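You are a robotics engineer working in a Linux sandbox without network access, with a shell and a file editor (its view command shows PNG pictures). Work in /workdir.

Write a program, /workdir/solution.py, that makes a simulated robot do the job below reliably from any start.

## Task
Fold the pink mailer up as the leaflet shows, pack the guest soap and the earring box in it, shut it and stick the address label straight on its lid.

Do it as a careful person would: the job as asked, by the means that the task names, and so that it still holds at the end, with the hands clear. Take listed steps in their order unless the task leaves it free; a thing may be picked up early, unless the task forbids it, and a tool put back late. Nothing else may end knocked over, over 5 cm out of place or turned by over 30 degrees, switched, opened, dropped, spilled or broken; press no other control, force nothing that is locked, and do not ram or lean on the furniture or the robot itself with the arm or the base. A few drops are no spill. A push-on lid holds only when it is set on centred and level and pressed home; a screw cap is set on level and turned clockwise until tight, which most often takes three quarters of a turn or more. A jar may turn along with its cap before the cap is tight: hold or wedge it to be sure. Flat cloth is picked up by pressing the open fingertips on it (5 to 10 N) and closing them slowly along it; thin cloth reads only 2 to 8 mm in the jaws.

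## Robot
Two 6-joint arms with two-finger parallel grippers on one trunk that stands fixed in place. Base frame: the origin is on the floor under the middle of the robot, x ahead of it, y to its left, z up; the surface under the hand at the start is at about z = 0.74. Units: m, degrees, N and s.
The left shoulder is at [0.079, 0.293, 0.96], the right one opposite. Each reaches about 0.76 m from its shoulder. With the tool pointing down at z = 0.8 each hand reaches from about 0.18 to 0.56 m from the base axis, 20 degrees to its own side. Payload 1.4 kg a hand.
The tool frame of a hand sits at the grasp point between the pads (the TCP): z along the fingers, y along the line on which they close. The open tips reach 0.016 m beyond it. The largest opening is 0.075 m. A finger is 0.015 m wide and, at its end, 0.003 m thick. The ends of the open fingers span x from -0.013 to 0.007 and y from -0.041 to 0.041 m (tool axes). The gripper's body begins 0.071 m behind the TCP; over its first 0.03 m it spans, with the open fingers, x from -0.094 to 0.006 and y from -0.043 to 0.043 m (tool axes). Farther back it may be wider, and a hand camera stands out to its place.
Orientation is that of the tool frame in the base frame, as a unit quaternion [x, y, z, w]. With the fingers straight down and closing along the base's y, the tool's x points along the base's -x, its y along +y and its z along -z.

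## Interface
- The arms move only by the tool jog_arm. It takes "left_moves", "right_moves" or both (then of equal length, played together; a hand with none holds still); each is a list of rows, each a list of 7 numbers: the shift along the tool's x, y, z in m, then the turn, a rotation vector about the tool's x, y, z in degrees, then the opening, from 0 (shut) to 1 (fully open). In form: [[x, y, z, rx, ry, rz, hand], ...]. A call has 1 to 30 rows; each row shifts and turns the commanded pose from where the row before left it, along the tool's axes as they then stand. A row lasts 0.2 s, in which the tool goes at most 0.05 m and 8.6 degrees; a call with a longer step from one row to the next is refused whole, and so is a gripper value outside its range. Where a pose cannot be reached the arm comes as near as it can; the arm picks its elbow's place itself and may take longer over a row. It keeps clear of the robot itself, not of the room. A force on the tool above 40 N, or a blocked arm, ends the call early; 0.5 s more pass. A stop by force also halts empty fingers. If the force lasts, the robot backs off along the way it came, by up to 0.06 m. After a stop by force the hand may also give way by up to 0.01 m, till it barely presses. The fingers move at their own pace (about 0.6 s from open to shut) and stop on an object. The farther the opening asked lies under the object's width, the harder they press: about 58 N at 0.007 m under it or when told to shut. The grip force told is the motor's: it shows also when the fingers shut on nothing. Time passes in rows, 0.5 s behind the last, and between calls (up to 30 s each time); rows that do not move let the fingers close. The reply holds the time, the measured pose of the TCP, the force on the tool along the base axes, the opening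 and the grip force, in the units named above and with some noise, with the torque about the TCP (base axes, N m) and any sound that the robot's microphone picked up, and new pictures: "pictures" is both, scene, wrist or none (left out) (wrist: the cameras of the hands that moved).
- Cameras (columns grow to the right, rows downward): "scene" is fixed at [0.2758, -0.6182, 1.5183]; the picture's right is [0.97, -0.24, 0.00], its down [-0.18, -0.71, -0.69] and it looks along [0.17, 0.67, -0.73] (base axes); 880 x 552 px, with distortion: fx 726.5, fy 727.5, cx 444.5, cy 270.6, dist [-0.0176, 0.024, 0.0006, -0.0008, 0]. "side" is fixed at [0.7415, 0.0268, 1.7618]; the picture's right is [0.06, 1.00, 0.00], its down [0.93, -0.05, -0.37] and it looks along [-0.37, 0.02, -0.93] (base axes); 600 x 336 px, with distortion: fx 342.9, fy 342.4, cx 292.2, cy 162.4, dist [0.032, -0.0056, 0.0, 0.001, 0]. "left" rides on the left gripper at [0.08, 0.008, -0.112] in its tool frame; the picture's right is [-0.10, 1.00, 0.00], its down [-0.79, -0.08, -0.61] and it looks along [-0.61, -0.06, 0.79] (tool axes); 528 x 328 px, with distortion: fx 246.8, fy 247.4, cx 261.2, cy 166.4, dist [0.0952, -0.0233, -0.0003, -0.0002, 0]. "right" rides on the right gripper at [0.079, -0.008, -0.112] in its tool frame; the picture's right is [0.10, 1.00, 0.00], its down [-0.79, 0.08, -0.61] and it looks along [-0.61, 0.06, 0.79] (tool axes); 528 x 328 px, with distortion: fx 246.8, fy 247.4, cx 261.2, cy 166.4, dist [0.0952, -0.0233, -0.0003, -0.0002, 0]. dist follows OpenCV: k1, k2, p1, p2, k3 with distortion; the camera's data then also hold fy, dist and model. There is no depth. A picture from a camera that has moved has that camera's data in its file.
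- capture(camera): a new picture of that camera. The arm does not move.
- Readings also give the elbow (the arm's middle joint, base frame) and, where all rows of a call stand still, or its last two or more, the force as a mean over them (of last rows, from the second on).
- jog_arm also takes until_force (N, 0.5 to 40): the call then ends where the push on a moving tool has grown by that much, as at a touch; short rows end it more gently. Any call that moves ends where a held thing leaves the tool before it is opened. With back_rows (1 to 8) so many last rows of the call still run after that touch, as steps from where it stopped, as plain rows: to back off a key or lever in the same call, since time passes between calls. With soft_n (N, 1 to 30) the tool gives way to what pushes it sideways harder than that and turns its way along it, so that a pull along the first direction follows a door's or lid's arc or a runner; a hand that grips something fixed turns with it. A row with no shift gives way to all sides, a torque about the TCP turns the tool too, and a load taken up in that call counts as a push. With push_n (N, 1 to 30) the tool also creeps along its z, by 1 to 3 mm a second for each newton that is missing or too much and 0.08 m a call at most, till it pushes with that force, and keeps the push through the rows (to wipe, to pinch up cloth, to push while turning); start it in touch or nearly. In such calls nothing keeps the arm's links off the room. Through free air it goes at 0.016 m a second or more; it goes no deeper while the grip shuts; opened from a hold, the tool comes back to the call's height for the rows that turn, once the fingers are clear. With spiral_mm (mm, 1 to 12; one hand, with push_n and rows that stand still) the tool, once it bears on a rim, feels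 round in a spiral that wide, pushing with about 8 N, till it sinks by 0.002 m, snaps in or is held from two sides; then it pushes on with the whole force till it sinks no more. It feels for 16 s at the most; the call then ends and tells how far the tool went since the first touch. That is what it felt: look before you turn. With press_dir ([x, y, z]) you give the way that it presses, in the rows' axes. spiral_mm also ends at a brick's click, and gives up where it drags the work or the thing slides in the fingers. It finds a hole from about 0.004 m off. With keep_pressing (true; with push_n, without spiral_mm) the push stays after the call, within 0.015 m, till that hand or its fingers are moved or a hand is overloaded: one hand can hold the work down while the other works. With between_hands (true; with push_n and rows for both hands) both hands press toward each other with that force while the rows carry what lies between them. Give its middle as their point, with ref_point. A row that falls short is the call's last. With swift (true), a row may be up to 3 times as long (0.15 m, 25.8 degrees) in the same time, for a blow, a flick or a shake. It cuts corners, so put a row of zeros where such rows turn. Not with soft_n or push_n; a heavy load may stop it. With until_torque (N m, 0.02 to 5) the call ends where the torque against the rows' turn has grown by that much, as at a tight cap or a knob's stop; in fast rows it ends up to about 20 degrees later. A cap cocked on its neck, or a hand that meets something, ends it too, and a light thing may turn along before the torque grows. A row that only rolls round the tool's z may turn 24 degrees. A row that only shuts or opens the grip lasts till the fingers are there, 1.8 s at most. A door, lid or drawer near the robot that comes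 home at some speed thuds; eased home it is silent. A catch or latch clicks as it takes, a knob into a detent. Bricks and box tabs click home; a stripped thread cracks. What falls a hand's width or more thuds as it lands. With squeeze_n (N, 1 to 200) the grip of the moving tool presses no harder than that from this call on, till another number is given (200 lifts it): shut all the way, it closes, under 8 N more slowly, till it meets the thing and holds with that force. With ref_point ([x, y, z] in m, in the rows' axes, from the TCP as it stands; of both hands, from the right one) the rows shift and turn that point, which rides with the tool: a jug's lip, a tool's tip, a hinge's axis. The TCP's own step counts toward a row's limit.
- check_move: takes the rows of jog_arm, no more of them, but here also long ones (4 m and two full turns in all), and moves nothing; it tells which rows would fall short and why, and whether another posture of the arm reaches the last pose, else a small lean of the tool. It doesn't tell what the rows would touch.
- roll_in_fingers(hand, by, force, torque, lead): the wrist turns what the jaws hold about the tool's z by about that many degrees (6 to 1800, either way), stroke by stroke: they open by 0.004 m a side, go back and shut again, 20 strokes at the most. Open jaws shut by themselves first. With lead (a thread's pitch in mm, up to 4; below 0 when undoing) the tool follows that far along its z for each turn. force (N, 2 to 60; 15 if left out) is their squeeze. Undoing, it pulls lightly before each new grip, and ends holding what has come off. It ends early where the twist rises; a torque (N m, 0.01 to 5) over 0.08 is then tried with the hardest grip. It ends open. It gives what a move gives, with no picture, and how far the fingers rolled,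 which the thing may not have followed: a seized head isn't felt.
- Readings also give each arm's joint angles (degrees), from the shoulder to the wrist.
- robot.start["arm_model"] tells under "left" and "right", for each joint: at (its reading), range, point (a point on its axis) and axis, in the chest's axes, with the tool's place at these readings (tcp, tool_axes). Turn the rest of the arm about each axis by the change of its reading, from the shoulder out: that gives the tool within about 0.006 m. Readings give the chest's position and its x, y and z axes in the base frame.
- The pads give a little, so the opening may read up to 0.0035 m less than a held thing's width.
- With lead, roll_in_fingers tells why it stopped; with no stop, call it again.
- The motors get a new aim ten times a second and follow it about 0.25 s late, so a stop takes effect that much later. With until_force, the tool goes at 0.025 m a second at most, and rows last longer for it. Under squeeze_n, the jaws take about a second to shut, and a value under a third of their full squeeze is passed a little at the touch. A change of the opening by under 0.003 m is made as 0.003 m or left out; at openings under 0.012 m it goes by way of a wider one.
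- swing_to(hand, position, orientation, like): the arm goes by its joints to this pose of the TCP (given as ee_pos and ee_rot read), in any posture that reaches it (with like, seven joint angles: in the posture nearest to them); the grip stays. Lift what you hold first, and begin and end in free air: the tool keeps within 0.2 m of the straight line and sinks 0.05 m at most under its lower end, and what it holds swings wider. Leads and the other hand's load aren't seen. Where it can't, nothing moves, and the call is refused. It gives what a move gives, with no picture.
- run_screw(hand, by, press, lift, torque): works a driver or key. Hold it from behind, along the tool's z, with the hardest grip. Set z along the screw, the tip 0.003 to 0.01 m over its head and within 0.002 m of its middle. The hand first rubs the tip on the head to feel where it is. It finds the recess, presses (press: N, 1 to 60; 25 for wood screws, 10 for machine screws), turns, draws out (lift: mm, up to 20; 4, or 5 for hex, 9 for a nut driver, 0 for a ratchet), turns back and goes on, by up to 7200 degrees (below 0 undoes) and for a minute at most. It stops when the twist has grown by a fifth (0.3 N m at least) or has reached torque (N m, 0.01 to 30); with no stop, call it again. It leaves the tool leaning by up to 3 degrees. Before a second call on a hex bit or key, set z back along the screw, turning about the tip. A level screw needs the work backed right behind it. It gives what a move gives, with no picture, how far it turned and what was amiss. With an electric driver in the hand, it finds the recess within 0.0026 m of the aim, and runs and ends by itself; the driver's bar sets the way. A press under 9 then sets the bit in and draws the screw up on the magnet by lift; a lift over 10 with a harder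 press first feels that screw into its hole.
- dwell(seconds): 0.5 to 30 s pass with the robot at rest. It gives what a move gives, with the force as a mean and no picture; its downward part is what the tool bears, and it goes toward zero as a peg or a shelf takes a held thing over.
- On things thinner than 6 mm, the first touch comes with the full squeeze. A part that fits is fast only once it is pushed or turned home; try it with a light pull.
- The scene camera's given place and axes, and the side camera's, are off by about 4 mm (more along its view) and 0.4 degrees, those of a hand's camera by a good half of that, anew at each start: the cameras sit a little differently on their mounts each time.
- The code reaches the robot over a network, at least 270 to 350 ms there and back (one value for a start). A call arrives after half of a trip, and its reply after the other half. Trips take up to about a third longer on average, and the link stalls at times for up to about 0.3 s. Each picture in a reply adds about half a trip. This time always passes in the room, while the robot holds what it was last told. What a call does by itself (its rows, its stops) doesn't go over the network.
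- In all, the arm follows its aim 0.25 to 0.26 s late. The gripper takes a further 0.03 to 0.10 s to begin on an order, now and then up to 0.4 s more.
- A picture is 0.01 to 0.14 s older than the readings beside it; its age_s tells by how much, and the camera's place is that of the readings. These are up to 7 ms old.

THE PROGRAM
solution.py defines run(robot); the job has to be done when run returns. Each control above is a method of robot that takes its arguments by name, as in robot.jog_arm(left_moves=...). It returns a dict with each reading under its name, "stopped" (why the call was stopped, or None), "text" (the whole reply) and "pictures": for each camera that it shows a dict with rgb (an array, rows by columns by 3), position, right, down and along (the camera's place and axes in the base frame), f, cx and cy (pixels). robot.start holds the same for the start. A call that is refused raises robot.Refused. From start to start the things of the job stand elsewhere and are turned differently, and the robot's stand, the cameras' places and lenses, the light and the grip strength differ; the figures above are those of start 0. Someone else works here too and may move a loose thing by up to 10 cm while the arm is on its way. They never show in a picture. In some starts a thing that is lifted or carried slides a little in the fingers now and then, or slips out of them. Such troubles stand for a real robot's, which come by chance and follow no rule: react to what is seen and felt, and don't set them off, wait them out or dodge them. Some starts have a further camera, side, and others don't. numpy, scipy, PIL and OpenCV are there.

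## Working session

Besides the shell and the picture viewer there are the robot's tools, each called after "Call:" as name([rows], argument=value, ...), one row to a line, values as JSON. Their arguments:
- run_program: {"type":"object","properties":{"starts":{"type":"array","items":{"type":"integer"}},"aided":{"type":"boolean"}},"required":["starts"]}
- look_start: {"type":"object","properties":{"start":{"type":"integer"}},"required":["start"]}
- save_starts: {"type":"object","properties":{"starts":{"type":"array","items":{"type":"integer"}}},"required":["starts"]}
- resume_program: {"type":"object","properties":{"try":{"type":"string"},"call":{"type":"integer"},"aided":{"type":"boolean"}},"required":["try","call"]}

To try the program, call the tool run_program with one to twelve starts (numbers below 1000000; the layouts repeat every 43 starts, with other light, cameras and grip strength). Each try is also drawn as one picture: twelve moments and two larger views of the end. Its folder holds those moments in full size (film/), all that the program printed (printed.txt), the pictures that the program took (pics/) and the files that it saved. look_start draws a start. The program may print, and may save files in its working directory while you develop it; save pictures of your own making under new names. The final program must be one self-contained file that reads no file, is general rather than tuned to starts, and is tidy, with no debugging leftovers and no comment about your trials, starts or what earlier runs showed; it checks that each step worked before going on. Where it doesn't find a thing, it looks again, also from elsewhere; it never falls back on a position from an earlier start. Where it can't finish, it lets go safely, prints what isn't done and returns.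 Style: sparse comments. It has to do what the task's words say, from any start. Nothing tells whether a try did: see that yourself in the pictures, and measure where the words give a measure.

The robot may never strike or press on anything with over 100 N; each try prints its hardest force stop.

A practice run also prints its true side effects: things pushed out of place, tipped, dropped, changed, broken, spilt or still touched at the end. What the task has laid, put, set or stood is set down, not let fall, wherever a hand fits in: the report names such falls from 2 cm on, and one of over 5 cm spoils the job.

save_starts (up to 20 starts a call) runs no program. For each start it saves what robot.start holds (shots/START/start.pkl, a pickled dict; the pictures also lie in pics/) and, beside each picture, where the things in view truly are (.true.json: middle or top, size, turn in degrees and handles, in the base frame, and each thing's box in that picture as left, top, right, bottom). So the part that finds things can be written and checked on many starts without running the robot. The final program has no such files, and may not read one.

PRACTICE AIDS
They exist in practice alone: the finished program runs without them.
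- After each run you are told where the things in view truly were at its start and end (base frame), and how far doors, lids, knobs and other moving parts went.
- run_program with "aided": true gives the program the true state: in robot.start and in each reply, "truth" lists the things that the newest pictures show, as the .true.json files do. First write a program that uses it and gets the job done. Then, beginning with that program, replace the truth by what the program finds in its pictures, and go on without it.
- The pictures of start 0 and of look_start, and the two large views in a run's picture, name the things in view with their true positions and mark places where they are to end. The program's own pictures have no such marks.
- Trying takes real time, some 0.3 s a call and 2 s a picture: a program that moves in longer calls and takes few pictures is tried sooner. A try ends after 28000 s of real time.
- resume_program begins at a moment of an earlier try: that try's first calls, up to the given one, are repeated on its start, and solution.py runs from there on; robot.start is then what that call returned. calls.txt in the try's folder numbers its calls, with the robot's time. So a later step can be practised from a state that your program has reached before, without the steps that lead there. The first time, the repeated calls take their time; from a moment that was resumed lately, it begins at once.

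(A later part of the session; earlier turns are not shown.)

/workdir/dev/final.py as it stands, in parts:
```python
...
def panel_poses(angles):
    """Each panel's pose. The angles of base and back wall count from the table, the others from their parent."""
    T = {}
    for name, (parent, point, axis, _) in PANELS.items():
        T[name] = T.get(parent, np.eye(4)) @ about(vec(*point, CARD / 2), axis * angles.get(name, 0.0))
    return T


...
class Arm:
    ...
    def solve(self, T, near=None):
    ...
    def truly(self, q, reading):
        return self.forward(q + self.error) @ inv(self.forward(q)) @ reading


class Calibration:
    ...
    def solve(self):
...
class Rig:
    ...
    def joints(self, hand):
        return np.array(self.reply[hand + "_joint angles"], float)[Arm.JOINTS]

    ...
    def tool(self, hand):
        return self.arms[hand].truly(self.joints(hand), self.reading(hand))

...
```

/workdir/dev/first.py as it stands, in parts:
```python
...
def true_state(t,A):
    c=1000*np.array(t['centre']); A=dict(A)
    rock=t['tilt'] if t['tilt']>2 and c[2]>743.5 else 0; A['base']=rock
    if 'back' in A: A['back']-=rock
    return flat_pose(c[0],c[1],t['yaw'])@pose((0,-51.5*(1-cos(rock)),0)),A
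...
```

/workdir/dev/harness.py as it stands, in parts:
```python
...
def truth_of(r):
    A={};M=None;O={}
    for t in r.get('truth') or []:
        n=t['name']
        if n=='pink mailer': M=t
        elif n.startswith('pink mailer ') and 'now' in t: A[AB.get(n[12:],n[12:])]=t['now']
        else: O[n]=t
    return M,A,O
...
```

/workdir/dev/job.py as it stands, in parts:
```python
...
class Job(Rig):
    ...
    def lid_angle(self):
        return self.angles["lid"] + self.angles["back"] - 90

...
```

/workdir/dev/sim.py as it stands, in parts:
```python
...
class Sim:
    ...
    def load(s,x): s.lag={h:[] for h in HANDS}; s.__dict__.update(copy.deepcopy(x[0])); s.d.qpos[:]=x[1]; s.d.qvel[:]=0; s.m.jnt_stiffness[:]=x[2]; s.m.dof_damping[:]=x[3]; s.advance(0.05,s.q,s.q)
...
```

```bash
cd /workdir; cat dev/job.py | sed -n 716,1060p
```

```text
    def fold_tuck(self):
        self.keep_box()
        holder, way_out = self.hold_lid("left")
        along, key = self.flap_keys("right", (30, 212.1), Y, 55, 37)
        p, R, _ = key(-24, 55)
        push, ahead = 5 if self.angles["tuck"] < 15 else 2.5, along(90)
        stroke = Stroke(self, "right", R).arrive(p, 110).wait(1).to(*key(-38, 9), step=18)
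        for angle, more, share in ((-14, -1, 0.3), (6, -2, 0.6), (28, 0, 0.9)):
            stroke.to(*key(angle, more), force=share * push * ahead)
        # The fingertip has to be well out in front of the crease before it goes down.
        for _ in range(4):
            self.brace(holder, stroke.to(*key(44, 4), force=push * ahead, rows=2).wait(1), 0.7)
            self.run(stroke, holder)
            lag = self.lag(stroke, holder, ahead)
            push = np.clip(push + 0.2 * lag, 0, 11)
            if lag < 6:
                break
        for angle, more, share in ((60, 2, 0.8), (74, 1, 0.45), (88, 0, 0.12)):
            stroke.to(*key(angle, more), force=share * push * ahead - (1 - share) * 4 * Z)
        self.brace(holder, stroke.wait(1), 0.7)
        self.run(stroke, holder)
        push = np.clip(0.2 * self.lag(stroke, holder, ahead) - 1.5, -4.5, 0)
        self.brace(holder, stroke.to(*key(114), force=push * ahead - 4 * Z, step=8).wait(2), 0.7)
        self.run(stroke, holder)
        self.angles["tuck"] = 62
        self.run(stroke.to(*key(100)).to(*key(70, 6), step=18).to(*key(28, 46), step=18), holder.to(rows=2))
        self.leave(holder, way_out)

    def fold_wing(self, hand, holder):
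        """Sweeps a wing over and pinches it flat to the lid. Returns the stroke and its way out."""
        s, others = SIDE[hand], [holder] if holder else []
        for push in (1.2, 3):
            along, key = self.flap_keys(hand, (s * 82.1, 156), s * X, 70, 32)
            p, R, _ = key(-24, 44)
            stroke = Stroke(self, hand, R, along(90)).arrive(p, 110).to(*key(-36, 8), step=18)
            for angle, more, gap, share in ((-12, 0, 0, 0.3), (8, -1, 18, 0.6), (30, 0, 34, 0.9), (51, 1, 50, 1)):
                stroke.to(*key(angle, more, gap), force=share * push * along(90))
            for angle, gap, share in ((72, 56, 0.8), (92, 58, 0.5), (110, 56, 0.2), (125, 48, 0)):
                stroke.to(*key(angle, 1, gap), force=push * (share * along(90) - (1 - share) * along(0)))
            for other in others:
                self.brace(other, stroke, 0.8)
            self.run(stroke, *others)
            stroke.to(*key(150, 0, 24)).gap = 0
            self.run(stroke.to(*key(175), rows=2).wait(2), *(other.to(rows=2) for other in others), squeeze_n=200)
            way_out = [key(*k) for k in ((140, 0, 32), (105, 4, 46), (70, 10, 52), (28, 50, 52))]
            if self.width(hand) > 4.2:
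                self.angles[hand + " wing"] = 175
                self.loose.discard(hand + " wing")
                return stroke, way_out
            self.leave(stroke, way_out)
        raise Trouble("a wing did not fold")

    def fold_wings(self):
        self.keep_box()
        hands = [hand for hand in HANDS[::-1] if self.angles[hand + " wing"] < 78]
        holder, way_out = self.hold_lid(OTHER[hands[0]])
        for hand in hands:
            folder = self.fold_wing(hand, holder)
            self.leave(holder, way_out)
            holder, way_out = folder
            self.locate()
        self.leave(holder, way_out)

    def pin_wall(self, hand):
        """Shut fingers, leaning away from the lid's way, that press on the top of a side wall."""
        s = SIDE[hand]
        stroke = Stroke(self, hand, facing(leaning((-s * X, 32), (Y, 15)), Y)).arrive((s * 99, -30, 86), 120)
        self.watch(stroke.to((s * 87, -30, 76)).wait(1), self.aside(OTHER[hand]), squeeze_n=200)
        for _ in range(2):
            miss = np.clip(vec(s * 87, 0, 0) - stroke.reached(), -5, 5) * X
            self.run(stroke.to(vec(s * 87, -30, LID - 5) + miss, step=6).wait(1))
            self.run(stroke.rebase().to(force=-16 * Z - s * 0.5 * X, rows=2).wait(1))
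            if stroke.reached()[2] > LID - 11:
                return stroke
            self.watch(stroke.to(rows=1).to((s * 87, -30, 76), step=8).wait(1))
        raise Trouble("the fingers slid off a side wall")

    def open_lid(self, hand):
        """Pushes a lid that has sunk with its tuck flap outside back up, by that flap's edge."""
        s, pin = SIDE[hand], self.pin_wall(OTHER[hand])
        lid = Crease((s * -20, 51.5), Y, 100)
        _, y, z = at(self.in_panel("tuck"), (0, 267, 0)) - lid.point(0, LID)
        radius, start = np.hypot(y, z), np.degrees(np.arctan2(z, -y))
        edge = lambda angle, radius: lid.arc(max(angle, 8), radius) + (LID - 12) * Z
        stroke = Stroke(self, hand, upright(-s * X, 25)).arrive(edge(start, radius) - 20 * Y, 190)
        stroke.to(edge(start, radius)).to(edge(start + 3, min(radius - 8, 116)), force=2 * Y, step=6)
        for angle in np.linspace(start + 8, min(114 - self.lid_angle(), 88), 6):
            stroke.to(edge(angle, 116), force=2 * Y)
        self.run(stroke.wait(4))
        self.angles.update(lid=12, tuck=68)
        self.run(stroke.by(vec(0, -35, 10)).by(vec(0, -35, 20), step=20), pin.to(force=pin.force * Z, rows=2))
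        self.run(pin.to(rows=2).by(vec(-s * 20, 0, 20)))

    def shut_lid(self, hand):
        """Pinches lid and tuck flap together and steers the flap in behind the front wall."""
        s, R = SIDE[hand], upright(-SIDE[hand] * X, 38)
        pin = self.pin_wall(OTHER[hand])
        lid0, tuck0 = self.lid_angle(), np.clip(self.angles["tuck"], 45, 90)

        def key(lid, tuck, gap, radius=38, share=1):
            """The front finger on the flap, with the force that both creases need."""
            tilt, F = rot(X * max(0, lid - 32, -1.3 * lid)), panel_poses({"back": 90, "lid": lid, "tuck": tuck})["tuck"]
            push = 4 * max(0, tuck - tuck0) / radius
            drag = (4 * min(lid - lid0, 12 + 0.45 * lid) - push * (radius + 100 * cos(tuck))) / (100 * sin(tuck))
            force = share * F[:3, :3] @ (push * Z + max(drag, -0.5 * push) * Y)
            return at(F, (-s * 30, 212.1 + radius, 0)) + tilt[:, 1] * gap / 2, tilt @ R, gap, force

        p, axes, *_ = key(lid0, tuck0, 56, 33)
        stroke = Stroke(self, hand, axes, gap=56).arrive(p + 30 * Z, 205).wait(1).to(p)
        stroke.to(*key(lid0, max(80, tuck0), 56, 34), step=8).to(*key(lid0, 100, 56, 36), step=8)
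        self.angles.update(lid=self.angles["lid"] + 6, tuck=108)
        self.watch(stroke.to(*key(lid0 + 3, 118, 56), step=8).wait(1), unsure=["lid", "tuck"])
        if self.angles["tuck"] < 78:
            self.run(stroke.by(50 * Z))
            raise Trouble("the finger missed the tuck flap")
        for angle in np.linspace(lid0 + 6, 30, 5):
            stroke.to(*key(angle, 118, 56))
        self.brace(pin, stroke.wait(1), 0.5)
        self.run(stroke, pin)
        stroke.gap = 0
        for angle, rows in ((30, 5), (36, 1), (42, 1), (48, 1), (53, 1), (58, 1), (62, 1), (67, 2)):
            p, axes, _, force = key(angle, 114, 42, share=0.5)
            stroke.to(p, axes, 0, force, step=9, rows=rows)
        self.brace(pin, stroke.wait(1), 0.5)
        self.run(stroke, pin, squeeze_n=9)
        # The finger on the lid keeps it down while the other one lets the flap go.
        stroke.finger, stroke.gap = np.sign(R[:, 1] @ Y), self.width(hand) + 2
        stroke.rebase(True).by(-4 * Z, R=R, force=-2 * Z, rows=5)
        stroke.to((-s * 30, -6, LID + 14), gap=62, force=-3 * Z, step=6).to((-s * 30, -6, LID + 2), force=-6 * Z, step=6)
        self.run(stroke.wait(1), pin.to(force=pin.force * Z, rows=2), squeeze_n=200)
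        self.reply = self.robot.dwell(seconds=8)
        self.angles.update(lid=74, tuck=100)
        self.run(stroke.to(rows=2).by(36 * Z, step=6).by(vec(s * 40, -22, 75), step=22))
        self.run(pin.to(rows=2).by(vec(-s * 20, 0, 20)))

    def press_lid(self):
        """Presses a lid whose flaps are in home along its front edge, with both hands, till its crease has set."""
        lid = min(90, self.lid_angle())
        pins = [self.pin(hand, on_lid(lid, 52 * s), 0, 130, lean=33, tilt=0, above=22, down=False) for hand, s in SIDE.items()]
        self.run(*pins, squeeze_n=200)
        for pin in pins:
            for angle in np.linspace(lid, 90, 4):
                pin.to(on_lid(angle, 52 * SIDE[pin.hand]), force=-3 * Z, step=8)
        self.run(*(pin.wait(1) for pin in pins))
        self.run(*(pin.rebase().to(force=-14 * Z, rows=4).wait(2) for pin in pins))
        self.reply = self.robot.dwell(seconds=20)
        self.angles.update(lid=89, tuck=92)
        self.pressed = True
        self.run(*(pin.to(rows=2).by(15 * Z, step=5).by(40 * Z, step=20) for pin in pins))

    def lid_angle(self):
        return self.angles["lid"] + self.angles["back"] - 90

    def tucked(self):
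        return self.lid_angle() > (56 if self.angles["tuck"] > 88 else 70)

    def close_lid(self):
        self.pressed = False
        if self.tucked():
            self.press_lid()
        elif self.lid_angle() > 22:
            self.open_lid("left")
        else:
            self.keep_box()
            self.shut_lid("left")

    def grips(self, name, leans, skews=(0,)):
        """Frames on a thing (the jaws close along X) and leans with which the left hand reaches it."""
        width, length, _ = SIZES[name]
        others = [P[:3, 3] for other, P in self.things.items() if other != name]
        for skew, lean in itertools.product(skews, leans):
            frames = [self.things[name] @ pose(R=rot(Z * (turn + skew))) for turn in range(0, 360, 90 if width == length else 180)]
            crowding = lambda F: sum(max(0, 50 - np.linalg.norm(at(F, (x, 4, 0)) - p)) for p in others for x in (-42, 42))
            for F in sorted(frames, key=lambda F: abs(wrap(yaw_of(F) + 120)) + 8 * crowding(F)):
                if self.reaches("left", *(placed(F, (0, 4, z), upright(Y, lean)) for z in (6, 60)), room=10):
                    yield F, lean

    def take(self, name, leans, skews=(0,)):
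        """Picks a thing up a little. Returns the stroke and the hand's lean."""
        score, near = 0, False
        for _ in range(4):
            F, lean = next(self.grips(name, leans, skews), (None, None))
            if F is None:
                raise Unreachable(f"the {name} is out of reach")
            stroke = Stroke(self, "left", upright(Y, lean), gap=OPEN, frame=F).arrive((0, 4, 42), 42 if score > 0.5 else 100)
            self.run(stroke.wait(1), pictures="wrist", squeeze_n=200)
            before = self.things[name]
            score, P = self.spot(name, [self.look("left")], before[:2, 3], 110) if lean < 35 else (0, None)
            if near and score <= 0.5:
                break
            self.things[name] = turned_like(P if score > 0.5 else self.seek(name, [], before), before, name)
            near = np.linalg.norm((inv(before) @ self.things[name])[:2, 3]) < 9
            if near and score > 0.5:
                break
        else:
            raise Trouble(f"the {name} does not stay put")
        stroke.frame = self.things[name] @ inv(before) @ F
        self.run(stroke.to((0, 4, 30)).to((0, 4, 6)).wait(1))
        stroke.gap = 0
        self.run(stroke.wait(6), squeeze_n=13)
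        self.grip_height = np.clip(stroke.reached()[2], 6, 13)
        self.bear(name, stroke.by(Z * 30).wait(1))
        return stroke, lean

    def holds(self, name):
        return self.gap["left"] < 10 and abs(self.width("left") - SIZES[name][0] - 2) < 8

    def bear(self, name, stroke, **options):
        self.run(stroke, load=name, **options)
        if not self.holds(name):
            raise Trouble(f"the {name} is not in the fingers")

    def put(self, name, stroke, height):
        low = vec(0, 4, height + self.grip_height)
        self.bear(name, stroke.to(low + 10 * Z, step=14).to(low, force=-2 * Z, step=5).wait(1))
        self.things[name] = stroke.M
        self.run(stroke.rebase().to(rows=1).to(gap=self.width("left") + 10, rows=1).wait(3))

    def in_the_way(self, P, way):
        shapes = [np.array(panel[3], np.float32) for panel in PANELS.values()]
        points = [tuple(at(inv(M), P[:3, 3])[:2]) for M in way]
        return max(cv2.pointPolygonTest(shape, p, True) for shape in shapes for p in points) > -62

    def park(self, name, way):
        """Sets a thing down where the blank will not touch it and where it can be taken for packing."""
        others = [P[:3, 3] for other, P in self.things.items() if other != name]
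        spots = [flat_pose(x, y, 0) for y in (330, 365, 400, 435, 470) for x in (390, 440, 490, 540)]
        spot = min(spots, key=lambda P: 100 * self.in_the_way(P, way) + sum(max(0, 105 - np.linalg.norm(P[:3, 3] - p)) for p in others))
        stroke, lean = self.take(name, (10, 20, 0, 30, -12, 40, -24, 50), (0, 15, -15, 30, -30))
        for F in (spot @ pose(R=rot(Z * yaw)) for yaw in (-110, -90, -135, -70, -160, -45)):
            if self.reaches("left", *(placed(F, (0, 4, z), upright(Y, a)) for z in (6, 60) for a in (lean, PACK_LEAN)), room=10):
                break
        else:
            F = stroke.M
        stroke = Stroke(self, "left", stroke.R, frame=F).arrive((0, 4, 36), 36)
        self.put(name, stroke, 0)
        self.run(stroke.by(Z * 45, step=23), squeeze_n=200)

    def pack(self, name):
        if self.inside(name):
            return self.shift_back(name)
        self.run(self.away("right"))
        if not any(self.grips(name, [PACK_LEAN])):
            self.park(name, [self.M])
        taken, _ = self.take(name, [PACK_LEAN])
        try:
            self.lay_in(name, taken.R)
        except (Blocked, Unreachable):
            if self.holds(name):
                self.put(name, taken.arrive((0, 4, 36), 85), 0)
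            raise

    def lay_in(self, name, R):
        place = pose(PACKING[name])
        stroke = Stroke(self, "left", R, frame=self.M @ place).arrive((-195 - place[0, 3], 0, 38), 36)
        self.bear(name, stroke.by(Z * 44, step=22), pictures="wrist")
        self.locate()
        stroke.frame = self.M @ place
        self.bear(name, stroke.to((0, -10, 82), step=35).to((0, 4, 76)).wait(1))
        stroke.frame = stroke.frame @ pose(np.clip(stroke.p - stroke.reached(), -4, 4) * (1, 1, 0))
        self.put(name, stroke, CARD)
        self.run(stroke.to((0, -6, 80), step=20).by(vec(0, -45, 25), step=26), squeeze_n=200)

    def inside(self, name):
        """Where a thing lies in the mailer, or None."""
        views = [self.look(hand) for hand in HANDS]
        for view in views:
            view.shown = view.shown * view.covered(at(self.M, [(x, y, LID) for x, y in rectangle(82, 48)]))
        score, P = find_block(views, name, SIZES[name], CARD, self.M[:2, 3], 90)
        place = (inv(self.M) @ P)[:2, 3]
        if score > 0.35 and (abs(place) < (70, 36)).all():
            self.things[name] = turned_like(P, self.M, name)
            return tuple(place)

    def packed(self, name):
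        """Whether a thing is in the mailer and leaves room for the tuck flap behind the front wall."""
        place = self.inside(name)
        return bool(place) and place[1] - SIZES[name][1] / 2 > -43

    def shift_back(self, name):
        P = self.things[name]
        stroke = Stroke(self, "left", upright(Y, PACK_LEAN), gap=SIZES[name][0] + 14, frame=P).arrive((0, -6, 85), 110)
        self.run(stroke.to((0, 4, 60)).to((0, 4, CARD + 7)).wait(1), self.away("right"))
        stroke.gap = 0
        self.run(stroke.wait(4), squeeze_n=13)
        stroke.by(8 * Z).frame = self.M @ pose(((inv(self.M) @ P)[0, 3], PACKING[name][1], 0))
        self.put(name, stroke, CARD)
        self.run(stroke.to((0, -6, 80), step=20).by(vec(0, -45, 25), step=26), squeeze_n=200)

    def intrusions(self, P):
        """How deep points lie in the feeder, and in the leaflet."""
        F, L = at(inv(self.feeder), P), at(inv(self.leaflet), P)
        return np.minimum(60 - abs(F[..., 0]), 68 - abs(F[..., 1] - 41)), np.minimum(200 - abs(L[..., 0]), L[..., 1])

    def intrusion(self, P):
        return np.maximum(*self.intrusions(P))

    def place_for(self, zone, least, turn):
        """The place within both arms' reach, near the middle, at which the zone stays clear."""
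        places = [flat_pose(x, y, turn - 90) for x in range(int(max(least, min(self.edge + 85, 420))), 441, 5) for y in range(-40, 131, 10) if x + 0.8 * y < 505]
        remote = lambda x, y: np.hypot(x - 402, y - 10) / 7 + 0.6 * max(0, 388 - x)
        crowding = lambda M: np.maximum(np.max(self.intrusions(at(M, zone)), 1) + (22, 12), 0).sum()
        return min(places, key=lambda M: remote(*M[:2, 3]) + crowding(M))

    def way_to(self, goal, cell=20, notch=7.5):
        """Poses of the flat blank from here to the goal, on which it brushes against as little as possible."""
        steps = np.arange(-8, 10), np.arange(-17, 15), np.arange(0, 360, notch)
        x, y, yaw = goal[0, 3] + cell * steps[0], goal[1, 3] + cell * steps[1], yaw_of(goal) + steps[2]
        turned = np.array([OUTLINE[::5, 0] @ rot(Z * a).T for a in yaw])
        toll = np.full((len(x), len(y), len(yaw)), 1e6)
        for i, j in itertools.product(range(1, len(x) - 1), range(1, len(y) - 1)):
            P = turned + (x[i], y[j], TABLE)
            depth = np.maximum(self.intrusion(P), 80 - P[..., 0]).max(1)
            remote = max(0, np.hypot(x[i] - 60, abs(y[j]) + 212) - 575) + max(0, min(goal[0, 3], self.M[0, 3]) - 20 - x[i])
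            remote += 2 * max(0, min(self.edge + 115, goal[0, 3]) - x[i])
            toll[i, j] = np.maximum(depth + 20, 0) ** 2 / 300 + remote / 15
        length = np.linalg.norm(np.indices((3, 3, 3)) - 1, axis=0)
        cost = np.full(toll.shape, 1e9)
        cost[8, 17, 0] = 0
        for _ in range(60):
            cost = np.minimum(cost, grey_erosion(cost, structure=-length, mode="wrap") + toll)
        node = (np.clip(abs(x - self.M[0, 3]).argmin(), 1, len(x) - 2), np.clip(abs(y - self.M[1, 3]).argmin(), 1, len(y) - 2),
                int(np.round((yaw_of(self.M) - yaw_of(goal)) / notch)))
        track = [node]
        while cost[node[0], node[1], node[2] % len(yaw)] > 0:
            near = cost[node[0] - 1:node[0] + 2, node[1] - 1:node[1] + 2].take(node[2] + np.arange(-1, 2), 2, mode="wrap") + length
            near[1, 1, 1] = np.inf
            node = tuple(np.add(node, np.unravel_index(near.argmin(), near.shape)) - 1)
            track.append(node)
        track = np.array([(x[i], y[j], yaw_of(goal) + k * notch) for i, j, k in track])
        track[0] = *self.M[:2, 3], track[0, 2] + wrap(yaw_of(self.M) - track[0, 2])
        for _ in range(3):
            track[1:-1] = (track[:-2] + track[1:-1] + track[2:]) / 3
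        return [flat_pose(*node) for node in track]

    def slide(self, way, pads, presses, lean, tilt=0):
        """Two fingertips press on the mailer at the pads and take it through the places in way."""
        start, strokes, stances = self.M, [], []
        for hand, p, press in zip(HANDS, pads, presses):
            ease = self.plumb if press[2] else self.eased
            first, *rest = start[:3, :3].T @ self.slide_axes(hand, [at(M, p) for M in (start, *way)], lean, tilt, ease)
            stances.append(rest)
            strokes.append(Stroke(self, hand, first, frame=start).arrive(p - 14 * unit(press), 90 + p[2] / 2))
            strokes[-1].to(p + 1.5 * unit(press), force=0.7 * press, step=6).wait(1)
```

```bash
cd /workdir; cat dev/job.py | sed -n 1060,1420p
```

```text
            strokes[-1].to(p + 1.5 * unit(press), force=0.7 * press, step=6).wait(1)
        self.run(*strokes)
        for first in range(0, len(way), 5):
            part = way[first:first + 5]
            for stroke, press in zip(strokes, presses):
                if press[2]:
                    stroke.touched(CARD)
            for k, T in enumerate(inv(start) @ np.array(part), first):
                for stroke, p, press, axes in zip(strokes, pads, presses, stances):
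                    lead = (1.5 - 0.3 * press[2]) * unit((at(T, p) - stroke.p) * (1, 1, 0) + 1e-6)
                    stroke.to(at(T, p), axes[k], force=lead + T[:3, :3] @ press, step=15)
                for stroke in strokes:
                    stroke.add(stroke.path[-1:] * (max(len(other.path) for other in strokes) - len(stroke.path)))
            self.M = part[-1]
            self.watch(*(stroke.wait(1) for stroke in strokes))
            if self.astray(part[-1], 30, 12):
                break
        for stroke, press in zip(strokes, presses):
            stroke.stay()
            stroke.to(force=press * Z, rows=2).to(rows=2).by(-14 * unit(T[:3, :3] @ press), step=14)
        self.run(*strokes)

    def slide_axes(self, hand, tips, lean, tilt, ease):
        """Tool axes for each of the tips, which keep the hand's camera and body off the feeder and the leaflet."""
        def crowding(axes):
            cameras, bodies = (np.array(tips) + axes @ (part - TIP) for part in (vec(88, 0, -124), vec(-75, 0, -90)))
            leaflet = at(inv(self.leaflet), bodies)[:, 1].max() - 12
            return max(-42, leaflet, np.minimum(self.intrusion(cameras), TABLE + FEEDER - cameras[:, 2]).max())

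        inward, choices = SIDE[hand] * Y, []
        for share in (0, 1, 3):
            R = facing(leaning((inward, lean), (X, tilt)), inward + share * X)
            choices.append(np.array([ease(hand, placed(np.eye(4), tip + Z * 20, R))[:3, :3] for tip in tips]))
            if crowding(choices[-1]) == -42 or tilt:
                break
        return min(choices, key=crowding)

    def leg(self, way, pads):
        """How many places of the way the hands can follow with their fingertips on these pads."""
        for count, M in enumerate([self.M, *way]):
            left, right = tips = at(M, pads)
            spans = [np.linalg.norm((tip - self.arms[hand].points[0])[:2]) for hand, tip in zip(HANDS, tips)]
            if left[1] - right[1] < 165 or tips[:, 0].min() < max(self.edge + 22, 270) or max(spans) > 590 \
                    or min(spans) < 295 or abs(yaw_of(inv(self.M) @ M)) > 65:
                return count - 1
        return len(way)

    def bring_blank(self):
        way = self.way_to(self.work)
        for name in self.things:
            if self.in_the_way(self.things[name], way[1:] + [self.work]):
                self.park(name, way)
                self.clear()
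        way = way[1:] or [self.work]
        pairs = [np.array(pair) for pair in itertools.permutations(PADS, 2) if np.linalg.norm(pair[0] - pair[1]) > 270]
        pads = max(pairs, key=lambda pads: self.leg(way, pads) + np.ptp(at(self.M, pads)[:, 1]) / 800 + np.linalg.norm(pads[0] - pads[1]) / 800)
        if self.leg(way, pads) < 1:
            raise Unreachable("the blank is out of reach")
        self.slide(way[:self.leg(way, pads)], pads, [-10 * Z] * 2, 12)

    def bring_box(self, goal):
        """Slides the folded mailer between two fingertips, which keep to the front while its lid stands."""
        turn, shift = np.clip(wrap(yaw_of(goal) - yaw_of(self.M)), -60, 60), goal[:3, 3] - self.M[:3, 3]
        count = int(max(abs(turn) / 5, np.linalg.norm(shift) / 12, 2))
        way = [pose(self.M[:3, 3] + s * shift, rot(Z * s * turn) @ self.M[:3, :3]) for s in np.arange(1, count + 1) / count]
        front = 0 if self.tucked() else 15
        self.slide(way, [vec(s * 98, -front, 48) for s in (-1, 1)], [4 * X, -4 * X], 20, front)

    def survey(self):
        """Looks over the table for its edge, the leaflet, the things and the label."""
        views = []
        for x, lean in ((295, 0), (380, 27)):
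            paths = {h: self.cross(h, self.eased(h, placed(flat_pose(x, -s * 280, -90), (0, 0, 240), upright(Y, lean))), TABLE + 140)
                     for h, s in SIDE.items()}
            self.play(paths, dict.fromkeys(HANDS, 0), rest=1, pictures="both")
            views += [self.look(h) for h in HANDS]
        grid = table_grid((760, 0), 330, 6, 0)
        seen = sum(evidence(view, "paper", grid) * (evidence(view, "card", grid) < 0) for view in views)
        _, M = match(np.clip(seen, -1, 1) * (grid[..., 0] > 540), grid, [rectangle(200, 40)], range(-105, -74, 3), 30)
        self.leaflet = M @ pose(-40 * Y)
        views += [self.look("scene"), View(self.robot.start["pictures"]["scene"], self.tints.get("scene", CARD_TINT))]
        self.edge = table_edge(views) + 12
        self.things = {name: self.seek(name, views) for name in PACKING}
        self.feeder = self.seek("label", views)

    def spot(self, name, views, centre, half):
        """The score and pose of a thing on the table or of the label on its feeder."""
        if name != "label":
            return find_block(views, name, SIZES[name], 0, centre, half)
        for view in views:
            view.heeded = 1 - view.covered(at(self.leaflet, LEAFLET))
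        return find_block(views, name, SIZES[name], FEEDER, centre, half, range(-138, -41, 6))

    def seek(self, name, views, guess=None):
        """Finds a thing or the label on its side of the table, and looks again from elsewhere till it is sure."""
        hand = "right" if name == "label" else "left"
        s, best, visited = -SIDE[hand], (0.5, None), []
        spots = [(400, 330), (290, 400), (520, 250), (450, 440), (380, 170)]
        score, guess = self.spot(name, views, (450, s * 290), 250) if views else (0.5, guess)
        while score < 0.72 and spots:
            above = vec(np.clip(guess[0, 3] - 10, 280, 560), np.clip(s * guess[1, 3], 150, 470))
            fresh = score > 0.4 and all(np.linalg.norm(above - spot) > 50 for spot in visited)
            x, y = above if fresh and len(visited) < 6 else spots.pop(0)
            visited.append((x, y))
            y = max(y, (s * self.M[1, 3] + 225) * (self.angles["back"] > 60))
            T = self.eased(hand, placed(flat_pose(x, s * y, -90), (0, 0, 200), upright(Y, 8)))
            self.play({hand: self.rise(hand, TABLE + 130)}, {hand: self.gap[hand]})
            self.play({hand: self.swing(hand, T)}, {hand: 0}, rest=2, pictures="wrist")
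            score, guess = self.spot(name, [self.look(hand)], (450, s * 290), 250)
            best = max(best, (score, guess), key=lambda found: found[0])
        if score < 0.72 and best[1] is None:
            raise Trouble(f"the {name} is not to be found")
        return best[1] if visited else guess

    def until(self, done, step, *args, creases=(), tries=3):
        """Repeats a step, which may bend these creases, till it is seen to have worked."""
        why = "it did not take"
        for self.attempt in range(tries):
            if done():
                return
            try:
                step(*args)
            except Trouble as trouble:
                why = self.note(trouble)
            self.clear(*creases)
        if not done():
            raise Trouble(f"{step.__name__.replace('_', ' ')} failed: {why}")

    def crease(self, name, angle, step, *args, also=(), tries=4):
        self.until(lambda: self.angles[name] > angle, step, *args, creases=[name, *also], tries=tries)

    def keep_near(self, goal, shift, turn, step, *args):
        """Brings the mailer back if it has strayed; the work goes on even where that does not quite succeed."""
        for _ in range(3):
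            if self.astray(goal, shift, turn):
                try:
                    step(*args)
                except Trouble as trouble:
                    self.note(trouble)
                self.clear()

    def prepare(self):
        for tries_left in (2, 1, 0):
            self.find_blank()
            if self.calibrate():
                break
            if not tries_left:
                raise Trouble("the blank is not to be seen")
            self.run(*(self.away(hand) for hand in HANDS))
        self.survey()
        self.clear()

    def arrange(self):
        self.work = self.place_for(*CREASING)
        ready = lambda: not self.astray(self.work, 28, 10) and not any(self.in_the_way(P, [self.work]) for P in self.things.values())
        self.until(ready, self.bring_blank, tries=10)

    def make_creases(self):
        for hand in HANDS[::-1]:
            self.crease(hand + " back ear", 70, self.fold_back_ear, hand)
            self.keep_near(self.work, 35, 12, self.square)
        self.until(lambda: self.angles["base"] + self.angles["back"] > 9, self.crease_back, "right", creases=["base", "back"])
        self.crease("front", 80, self.fold_front, "left", also=["left front ear", "right front ear"])
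        self.keep_near(self.work, 25, 7, self.square)
        for hand in HANDS:
            self.crease(hand + " front ear", 68, self.fold_front_ear, hand)
        self.keep_near(self.work, 25, 7, self.square)
        for hand in HANDS:
            self.crease(hand + " wall", 15, self.crease_side, hand)

    def make_walls(self):
        try:
            self.until(lambda: len(self.locked) == 2, self.build_walls, creases=side_creases(*HANDS) + ["lid"])
        except Trouble:
            if any(self.angles[hand + " wall"] < 82 or self.side_bend(hand) < 245 for hand in HANDS):
                raise
            self.doubts.append("a side wall's tab was not heard to click home")
        self.loose = {"lid"}
        self.angles.update({name: 90 for name in NAMES if name in ("front", "back") or "ear" in name}, base=0)
        self.angles.update(zip(side_creases(*HANDS), (90, 81, 99) * 2))
        self.work = self.place_for(*CLOSING)

    def keep_box(self):
        self.keep_near(self.work, 28, 9, self.bring_box, self.work)

    def fill(self):
        self.keep_box()
        for name in list(self.things):
            self.until(lambda: self.packed(name), self.pack, name, tries=4)
            del self.things[name]

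    def shut(self):
        self.crease("tuck", 52, self.fold_tuck, also=["lid", "left wing", "right wing"], tries=5)
        self.until(lambda: min(self.angles[name] for name in LID_FLAPS[1:]) > 78, self.fold_wings, creases=["lid", *LID_FLAPS])
        self.loose = {"lid", "tuck"}
        self.until(lambda: self.pressed and self.lid_angle() > 83, self.close_lid, creases=["lid", "tuck"], tries=9)
        self.loose = {"lid"}

    def label_plan(self):
        """Tool axes that reach the label's free edge, and a place for the mailer where they reach its lid."""
        grips = itertools.product((15, 22, 30, 38, 46, 54), range(-60, 61, 15), (1, -1))
        places = list(itertools.product((410, 450, 490), (0, -45, 45, 90), range(-75, 76, 15), (23, 31)))
        places.sort(key=lambda p: p[0] + abs(p[1]) + 2 * abs(p[2] + 5) + 20 * p[3])
        places[:0] = [(*self.M[:2, 3], yaw_of(self.M) + 90, slope) for slope in (23, 31)]
        for pitch, turn, side in sorted(grips, key=lambda g: g[0] + 0.4 * abs(g[1])):
            grip = lambda pitch: rot(-X * pitch) @ rot(Z * turn) @ facing(Y, side * X)
            way = label_way(grip(pitch), FEEDER)
            taking = [placed(self.feeder, p, grip(pitch)) for p in way] + [placed(self.feeder, *peeling(grip(pitch), way[0], 14))]
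            if not self.reaches("right", *taking, room=8):
                continue
            centres, radii = map(np.concatenate, zip(*(self.balls("right", T) for T in taking)))
            for x, y, yaw, slope in places:
                M = flat_pose(x, y, yaw - 90)
                beside = np.linalg.norm(np.maximum(abs(at(inv(M), centres)) - (96, 55, LID), 0), axis=1) - radii
                poses = [placed(M @ LABEL_PLACE, p, grip(slope)) for p in label_way(grip(slope), LID)]
                if self.intrusion(at(M, BOX_RIM)).max() < -25 and beside.min() > 14 and self.reaches("right", *poses, room=20, margin=9) \
                        and self.label_pin(M @ LABEL_PLACE, poses)[0] > 36:
                    return grip(pitch), grip(slope), M
        raise Unreachable("the label is out of reach")

    def label_pin(self, F, others):
        """The room, place and axes with which the left hand best holds the label down beside the right one."""
        best = (-np.inf, None, None)
        for ahead, x, heading, lean in itertools.product((-5, 14), (-28, 0, 28), (-65, -35), (30, 40)):
            p, R = vec(x, 22, LID), F[:3, :3].T @ facing(leaning((-Y, lean), (X, ahead)), rot(Z * heading) @ X)
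            poses = [placed(F, p + z * Z, R) for z in (0, 45)]
            if self.reaches("left", *poses):
                room = min(self.apart(P, T) for P in poses for T in others[:2])
                best = max(best, (room, p, R), key=lambda b: b[0])
                if best[0] > 44:
                    break
        return best

    def away(self, hand):
        T = inv(self.M) @ self.eased(hand, placed(flat_pose(350, -SIDE[hand] * 340, -90), Z * 170, upright(unit((-SIDE[hand], 0.6, 0)), 15)))
        return Stroke(self, hand, T[:3, :3], gap=OPEN).arrive(at(T, TIP), 130)

    def take_label(self, R, lay):
        """Pinches a corner of the label and lifts it off the feeder."""
        high = self.feeder[:3, :3].T @ self.eased("right", placed(self.feeder, (0, -10, 140), upright(Y, 10)))[:3, :3]
        self.run(Stroke(self, "right", high, frame=self.feeder).arrive((0, -10, 140), 130).wait(1), self.away("left"), pictures="wrist")
        score, P = self.spot("label", [self.look("right")], self.feeder[:2, 3], 100)
        moved = score < 0.62 or np.linalg.norm((inv(self.feeder) @ P)[:2, 3]) > 30
        self.feeder = P if score > 0.62 else self.seek("label", [], self.feeder)
        if moved:
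            raise Trouble("the label is not where it was")
        p, before, _, above = label_way(R, FEEDER)
        stroke = Stroke(self, "right", R, gap=24, frame=self.feeder).arrive(before, 140)
        self.run(stroke.wait(1))
        self.run(stroke.to(p, step=8))
        p = p + 0.6 * (p - stroke.reached())
        for higher, roll in ((0, 24), (5, 24), (7, 0), (2, 32)):
            self.run(stroke.to(p + higher * Z, R).wait(1))
            stroke.gap = 0
            self.run(stroke.wait(4), squeeze_n=200)
            self.run(stroke.to(*peeling(R, stroke.p, roll), rows=5).wait(2))
            self.run(stroke.to(force=3 * Z, rows=2).wait(1).to(force=9 * Z, rows=2).wait(2))
            if stroke.reached()[2] > stroke.p[2] + 9:
                self.label_axes = lay
                return self.run(stroke.by(18 * Z).to(above + 10 * Z, R))
            stroke.to(rows=2).to(gap=24).wait(2)
        self.run(stroke.to(p, R).to(before))
        raise Trouble("the label does not come off the feeder")

    def lay_label(self, R):
        p, back, clear, above = np.array(label_way(R, LID)) + (4, 2, 0)
        stroke = Stroke(self, "right", R, frame=self.M @ LABEL_PLACE).arrive(above + 10 * Z, 150)
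        self.run(stroke)
        self.watch(self.aside("left"), stroke.wait(1))
        stroke.frame = F = self.M @ LABEL_PLACE
        self.run(stroke.to(p + 22 * Z).wait(1))
        self.run(stroke.to(p + 7 * Z, step=5).wait(1))
        room, spot, axes = self.label_pin(F, [placed(F, q, R) for q in (p, back, clear)])
        if room > 15:
            pin = Stroke(self, "left", axes, frame=F).arrive(spot + 40 * Z, 120)
            self.run(pin)
            self.run(pin.to(spot + 8 * Z).to(spot, force=-7 * Z, rows=3).wait(1))
        self.run(stroke.to(gap=9).by(3 * Z).wait(1))
        self.label_axes, self.laid = None, True
        self.run(stroke.to(back + 10 * Z, step=6))
        if room > 15:
            self.run(pin.to(rows=1).by(Z * 25, step=13))
            self.run(self.away("left"))
        self.run(stroke.to(clear, step=20))

    def smooth_label(self):
        self.run(self.away("right"))
        dabs = [at(LABEL_PLACE, (x, y, LID)) for x, y in ((-30, 22), (0, 22), (30, 22), (30, 0), (30, -22), (0, -22), (-30, -22), (-30, 0), (0, 0))]
        far = max(at(self.M, dabs), key=lambda p: np.linalg.norm(p - self.arms["left"].points[0]))
        R = self.M[:3, :3].T @ self.eased("left", placed(np.eye(4), far + (8, 0, 40), upright(unit((1, -1, 0)), 10)))[:3, :3]
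        pin = Stroke(self, "left", R).arrive(dabs[0] + 12 * Z, 110)
        for p in dabs:
            pin.to(p + 13 * Z, step=30).to(p, force=-7 * Z, rows=2).wait(1).to(p + 13 * Z, rows=2)
        self.run(pin.by(40 * Z, step=20))

    def label_fit(self):
        """The label's place and turn on the lid, measured from where it belongs, or None."""
        score, P = find_block([self.look(hand) for hand in HANDS], "label", SIZES["label"], LID + 0.5, self.M[:2, 3], 70)
        if score > 0.5:
            return tuple(offset(inv(self.M @ LABEL_PLACE) @ turned_like(P, self.M, "label"))[[0, 1, 5]])

    def apply_label(self):
        if self.label_axes is None:
            take, lay, M = self.label_plan()
            self.keep_near(M, 20, 7, self.bring_box, M)
            self.take_label(take, lay)
        self.lay_label(self.label_axes)
        self.clear("lid")
        self.smooth_label()

    def label(self):
        self.until(lambda: self.laid and self.label_fit(), self.apply_label, creases=["lid"])
        x, y, turn = self.label_fit()
        if np.hypot(x, y) > 12 or abs(turn) > 5:
            raise Trouble(f"the label is {np.hypot(x, y):.0f} mm off and turned by {turn:.0f} degrees")


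STAGES = {"finding the blank and the things": Job.prepare, "placing the blank": Job.arrange,
          "folding the ears and the front wall": Job.make_creases, "locking the side walls": Job.make_walls,
          "packing the soap and the earring box": Job.fill, "shutting the lid": Job.shut, "sticking the label on": Job.label}


def run(robot):
    job, undone, failures = Job(robot), list(STAGES), 0
    while undone and failures < 3:
        try:
            if failures and job.feeder is not None:
                job.clear(*job.loose)
            STAGES[undone[0]](job)
            del undone[0]
        except Exception as trouble:
            failures += 1
            print(f"{undone[0]}: {trouble}")
    if undone:
        job.give_up()
        print("Not done:", "; ".join(undone))
    else:
        print("The mailer is packed, shut and labelled.")
    for doubt in job.doubts:
        print("Not certain:", doubt)
```

```bash
cd /workdir; cat /tmp/tk.py; python3 /tmp/tk.py 060 2>&1 | cut -c1-220 | head -120
```

```text
import sys,pickle,glob; sys.path.insert(0,'/workdir/dev')
from first import *
for d in sorted(sum((glob.glob(f'/workdir/runs/{a}*') for a in sys.argv[1:]),[])):
    L=pickle.load(open(f'{d}/log.pkl','rb')); S=pickle.load(open(f'{d}/states.pkl','rb'))
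    idx=[i for i,e in enumerate(L) if e['tag'].startswith('fold_tuck')]
    if not idx: continue
    print('==',d[-12:])
    a=idx[0]
    while not ('left_moves' in L[a].get('kw',{}) and 'right_moves' not in L[a]['kw']): a-=1
    b=idx[0]
    while not L[b]['tag'].startswith('leave'): b+=1
    for e in L[a+1:b]:
        if not e.get('truth') or 'right_moves' not in e.get('kw',{}): continue
        t,A,O=truth_of(e); st=pickle.loads(S[e['n']]); j=Job.__new__(Job); j.__dict__.update(st); j.reply=e
        M=st.get('bias',np.eye(4))@true_state(t,{})[0] if t else j.M; A=e['A']; f=at(inv(M)@j.tool('right'),TIP); P=panel_poses({'back':A['back'],'lid':A['lid'],'tuck':0}); Fi=inv(P['tuck']); ft=at(Fi,f)
        arm=j.arms['right']; aim=at(Fi@inv(M)@arm.truly(arm.solve(j.aim['right'],j.joints('right')),j.aim['right']),TIP)
        l=at(Fi@inv(M)@j.tool('left'),TIP)
        print(e['n'],f"L{A['lid']+A['back']-90:.0f} T{A['tuck']:.0f} d,h={ft[2]:.0f},{ft[1]-212:.0f} r={np.hypot(ft[2],ft[1]-212):.0f} aim={aim[2]:.0f},{aim[1]-212:.0f} F{(M[:3,:3].T@e['right_contact_force']).round()[1:]} holder d={l[2]:.0f}",t and t['tilt'] or '')
== 060_start184
147 L2 T24 d,h=16,37 r=40 aim=44,32 F[ 2. -0.] holder d=-0 
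148 L2 T28 d,h=11,18 r=21 aim=37,1 F[3. 9.] holder d=1 
149 L2 T32 d,h=6,6 r=8 aim=32,-16 F[ 4. 13.] holder d=0 
150 L-1 T13 d,h=43,77 r=88 aim=42,78 F[ 0. -3.] holder d=2 
== 060_start186
170 L3 T25 d,h=16,36 r=39 aim=45,29 F[7. 1.] holder d=-1 
171 L3 T27 d,h=18,36 r=40 aim=51,28 F[8. 3.] holder d=-1 
172 L3 T73 d,h=25,15 r=29 aim=41,-2 F[1. 8.] holder d=-1 
173 L2 T119 d,h=41,-12 r=43 aim=40,-20 F[-1.  5.] holder d=-1 
174 L1 T64 d,h=45,76 r=88 aim=45,75 F[ 1. -2.] holder d=-0 
== 060_start187
161 L2 T24 d,h=14,37 r=40 aim=45,30 F[4. 1.] holder d=2 
162 L2 T26 d,h=17,36 r=40 aim=52,30 F[2. 1.] holder d=1 
163 L2 T81 d,h=31,12 r=33 aim=42,-1 F[0. 6.] holder d=1 
164 L1 T117 d,h=40,-12 r=42 aim=37,-18 F[-1.  4.] holder d=4 
165 L0 T62 d,h=41,77 r=87 aim=43,76 F[-0. -2.] holder d=2 
== 060_start192
164 L1 T26 d,h=17,34 r=38 aim=48,30 F[9. 1.] holder d=1 1
165 L2 T29 d,h=18,34 r=38 aim=52,30 F[5. 0.] holder d=1 1
166 L1 T88 d,h=34,8 r=34 aim=41,-2 F[0. 5.] holder d=-1 1
167 L0 T120 d,h=35,-15 r=39 aim=31,-18 F[-0.  5.] holder d=-0 2
168 L-1 T63 d,h=48,73 r=88 aim=48,76 F[-1. -4.] holder d=3 1
== 060_start193
203 L3 T26 d,h=16,35 r=38 aim=44,30 F[ 4. -0.] holder d=-3 
204 L3 T26 d,h=17,35 r=39 aim=49,29 F[7. 1.] holder d=-2 
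205 L3 T75 d,h=27,15 r=31 aim=40,-2 F[1. 8.] holder d=-1 
206 L2 T120 d,h=43,-14 r=45 aim=38,-19 F[-1.  5.] holder d=-2 
207 L1 T64 d,h=46,75 r=88 aim=44,76 F[ 1. -1.] holder d=-1 
== 060_start195
198 L3 T25 d,h=17,36 r=40 aim=46,33 F[ 6. -2.] holder d=-2 
199 L3 T29 d,h=12,20 r=24 aim=40,1 F[1. 8.] holder d=-0 
200 L3 T34 d,h=6,7 r=10 aim=35,-17 F[ 6. 11.] holder d=-0 
201 L-0 T14 d,h=42,78 r=88 aim=43,79 F[ 3. -1.] holder d=-0 
== 060_start196
155 L2 T26 d,h=19,35 r=40 aim=47,32 F[4. 1.] holder d=3 
156 L2 T26 d,h=19,35 r=40 aim=51,31 F[ 3. -0.] holder d=3 
157 L3 T28 d,h=12,16 r=20 aim=40,1 F[5. 8.] holder d=5 
158 L3 T32 d,h=7,5 r=9 aim=34,-16 F[ 3. 12.] holder d=5 
159 L-0 T14 d,h=46,75 r=88 aim=44,77 F[ 0. -1.] holder d=4 
== 060_start197
146 L2 T24 d,h=15,36 r=39 aim=45,30 F[5. 2.] holder d=0 
147 L3 T27 d,h=18,35 r=39 aim=50,30 F[3. 2.] holder d=-1 
148 L2 T76 d,h=29,12 r=31 aim=41,-1 F[0. 6.] holder d=-0 
149 L1 T115 d,h=41,-13 r=43 aim=37,-19 F[-1.  5.] holder d=1 
150 L0 T61 d,h=44,76 r=88 aim=45,76 F[3. 0.] holder d=1 
== 060_start198
184 L3 T25 d,h=13,33 r=35 aim=43,30 F[2. 0.] holder d=-3 1
185 L3 T25 d,h=14,32 r=35 aim=48,29 F[9. 6.] holder d=-3 
186 L3 T28 d,h=7,13 r=15 aim=37,-2 F[4. 9.] holder d=-1 
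187 L3 T33 d,h=3,2 r=4 aim=32,-19 F[ 4. 12.] holder d=-2 
188 L-1 T14 d,h=39,72 r=82 aim=40,74 F[ 2. -2.] holder d=-1 
== 060_start199
161 L3 T26 d,h=16,33 r=36 aim=46,30 F[ 7. -1.] holder d=-1 
162 L4 T30 d,h=11,16 r=19 aim=40,-2 F[4. 9.] holder d=-0 
163 L3 T34 d,h=6,4 r=7 aim=35,-19 F[ 4. 11.] holder d=0 
164 L-0 T14 d,h=45,72 r=85 aim=45,76 F[ 1. -2.] holder d=1 
== 060_start200
156 L3 T26 d,h=15,33 r=37 aim=46,33 F[8. 2.] holder d=3 
157 L3 T26 d,h=17,33 r=37 aim=52,32 F[8. 2.] holder d=4 
158 L3 T30 d,h=19,33 r=38 aim=57,32 F[7. 1.] holder d=3 
159 L1 T95 d,h=44,6 r=45 aim=48,-0 F[-0.  6.] holder d=4 
160 L0 T122 d,h=43,-16 r=46 aim=35,-16 F[-2.  4.] holder d=6 
161 L0 T65 d,h=47,75 r=88 aim=48,78 F[ 0. -3.] holder d=6 
```

```bash
cd /workdir; cat > /tmp/tk2.py <<'E'
import sys,pickle,glob; sys.path.insert(0,'/workdir/dev')
from first import *
for d in sorted(sum((glob.glob(f'/workdir/runs/{a}*') for a in sys.argv[1:]),[])):
    L=pickle.load(open(f'{d}/log.pkl','rb')); S=pickle.load(open(f'{d}/states.pkl','rb'))
    out=[]
    for e in L:
        if not e['tag'].startswith('fold_tuck') or not e.get('truth') or 'right_moves' not in e.get('kw',{}): continue
        t,A,O=truth_of(e); st=pickle.loads(S[e['n']]); j=Job.__new__(Job); j.__dict__.update(st); j.reply=e
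        M=st.get('bias',np.eye(4))@true_state(t,{})[0] if t else j.M; A=e['A']; f=at(inv(M)@j.tool('right'),TIP); P=panel_poses({'back':A['back'],'lid':A['lid'],'tuck':0}); Fi=inv(P['tuck']); ft=at(Fi,f)
        arm=j.arms['right']; aim=at(Fi@inv(M)@arm.truly(arm.solve(j.aim['right'],j.joints('right')),j.aim['right']),TIP)
        if ft[1]-212>60: out.append(f"=>T{A['tuck']:.0f}\n   "); continue
        out.append(f"[L{A['lid']+A['back']-90:.0f}/{j.lid_angle():.0f} T{A['tuck']:.0f} {ft[2]:.0f},{ft[1]-212:.0f} a{aim[2]:.0f}]")
    if out: print(d[-12:],'\n   ',' '.join(out).rstrip())
E
python3 /tmp/tk2.py 060_start184 060_start195 060_start196 060_start198 060_start199; python3 /tmp/tk2.py 059 058 | awk '/start/{print; getline; print}' | cut -c1-150
```

```text
060_start184 
    [L2/0 T24 16,37 a44] [L2/0 T28 11,18 a37] [L2/0 T32 6,6 a32] =>T13
    [L0/-1 T27 17,37 a37] [L1/-1 T27 17,37 a41] [L1/-1 T27 17,37 a44] [L2/-1 T31 12,19 a36] [L2/-1 T32 5,6 a30] =>T16
    [L1/0 T28 18,37 a36] [L2/0 T30 19,37 a40] [L2/0 T78 28,14 a38] [L1/0 T117 41,-10 a35] =>T62
060_start195 
    [L3/1 T25 17,36 a46] [L3/1 T29 12,20 a40] [L3/1 T34 6,7 a35] =>T14
    [L2/-0 T26 18,39 a37] [L3/-0 T30 12,20 a39] [L3/-0 T34 6,7 a34] =>T15
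    [L3/1 T26 18,37 a37] [L4/1 T26 18,37 a41] [L4/1 T28 11,20 a39] [L4/1 T33 6,7 a34] =>T16
    [L3/-0 T25 17,38 a35] [L3/-0 T27 18,38 a39] [L4/-0 T27 11,20 a36] [L4/-0 T32 5,7 a33] =>T16
    [L3/1 T26 18,38 a37] [L4/1 T27 18,38 a40] [L4/1 T29 12,21 a39] [L4/1 T33 5,7 a34] =>T16
    [L3/-0 T24 18,39 a35] [L4/-0 T28 11,21 a36] [L5/-0 T31 5,7 a33] =>T16
    [L3/2 T27 18,39 a37] [L4/2 T28 19,39 a43] [L4/2 T30 12,20 a40] [L4/2 T34 6,8 a35] =>T16
    [L4/2 T27 17,37 a37] [L4/2 T29 18,37 a42] [L4/2 T32 14,22 a41] [L5/2 T34 6,8 a36] =>T17
    [L4/2 T26 18,38 a37] [L4/2 T29 18,37 a41] [L5/2 T32 12,20 a40] [L5/2 T34 5,7 a35] =>T18
    [L4/2 T27 18,37 a36] [L4/2 T30 19,37 a41] [L4/2 T36 14,22 a39] [L4/2 T34 6,7 a34] =>T18
060_start196 
    [L2/1 T26 19,35 a47] [L2/1 T26 19,35 a51] [L3/1 T28 12,16 a40] [L3/1 T32 7,5 a34] =>T14
    [L2/1 T27 19,38 a39] [L2/1 T33 22,36 a46] [L3/1 T59 22,17 a41] [L3/1 T35 7,6 a36] =>T30
    [L2/0 T41 28,36 a40] [L2/0 T87 37,10 a42] [L1/0 T116 40,-9 a35] =>T62
060_start198 
    [L3/1 T25 13,33 a43] [L3/1 T25 14,32 a48] [L3/1 T28 7,13 a37] [L3/1 T33 3,2 a32] =>T14
    [L2/0 T26 14,33 a35] [L2/0 T27 14,33 a41] [L2/0 T29 15,32 a46] [L3/0 T29 8,15 a37] [L3/0 T33 4,4 a31] =>T16
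    [L2/1 T28 14,34 a36] [L2/1 T30 16,33 a42] [L3/1 T34 18,32 a47] [L2/1 T88 30,9 a40] [L1/1 T123 39,-16 a34] =>T66
060_start199 
    [L3/2 T26 16,33 a46] [L4/2 T30 11,16 a40] [L3/2 T34 6,4 a35] =>T14
    [L4/2 T27 16,34 a36] [L4/2 T28 16,34 a42] [L4/2 T29 18,34 a47] [L4/2 T30 12,18 a40] [L4/2 T34 6,5 a35] =>T15
    [L3/1 T27 16,35 a35] [L4/1 T31 19,35 a39] [L4/1 T30 11,17 a38] [L4/1 T34 5,5 a33] =>T16
    [L4/4 T29 17,34 a39] [L4/4 T33 20,34 a45] [L4/4 T74 26,13 a42] [L4/4 T118 42,-14 a40] =>T63
059_start183 
    [L2/2 T116 41,-12 a36] =>T62
059_start185 
    [L0/2 T104 57,-16 a45] =>T54
059_start187 
    [L1/3 T87 61,-15 a43] =>T47
059_start188 
    [L-1/1 T39 46,-13 a39] =>T34
059_start189 
    [L1/2 T112 36,-8 a33] =>T58
059_start190 
    [L0/3 T36 47,-19 a39] =>T34
059_start191 
    [L0/0 T109 49,-15 a38] =>T57
059_start192 
    [L1/0 T102 54,-15 a41] =>T53
059_start193 
    [L1/6 T34 45,-16 a39] =>T32
059_start194 
    [L1/0 T120 46,-19 a38] =>T63
```

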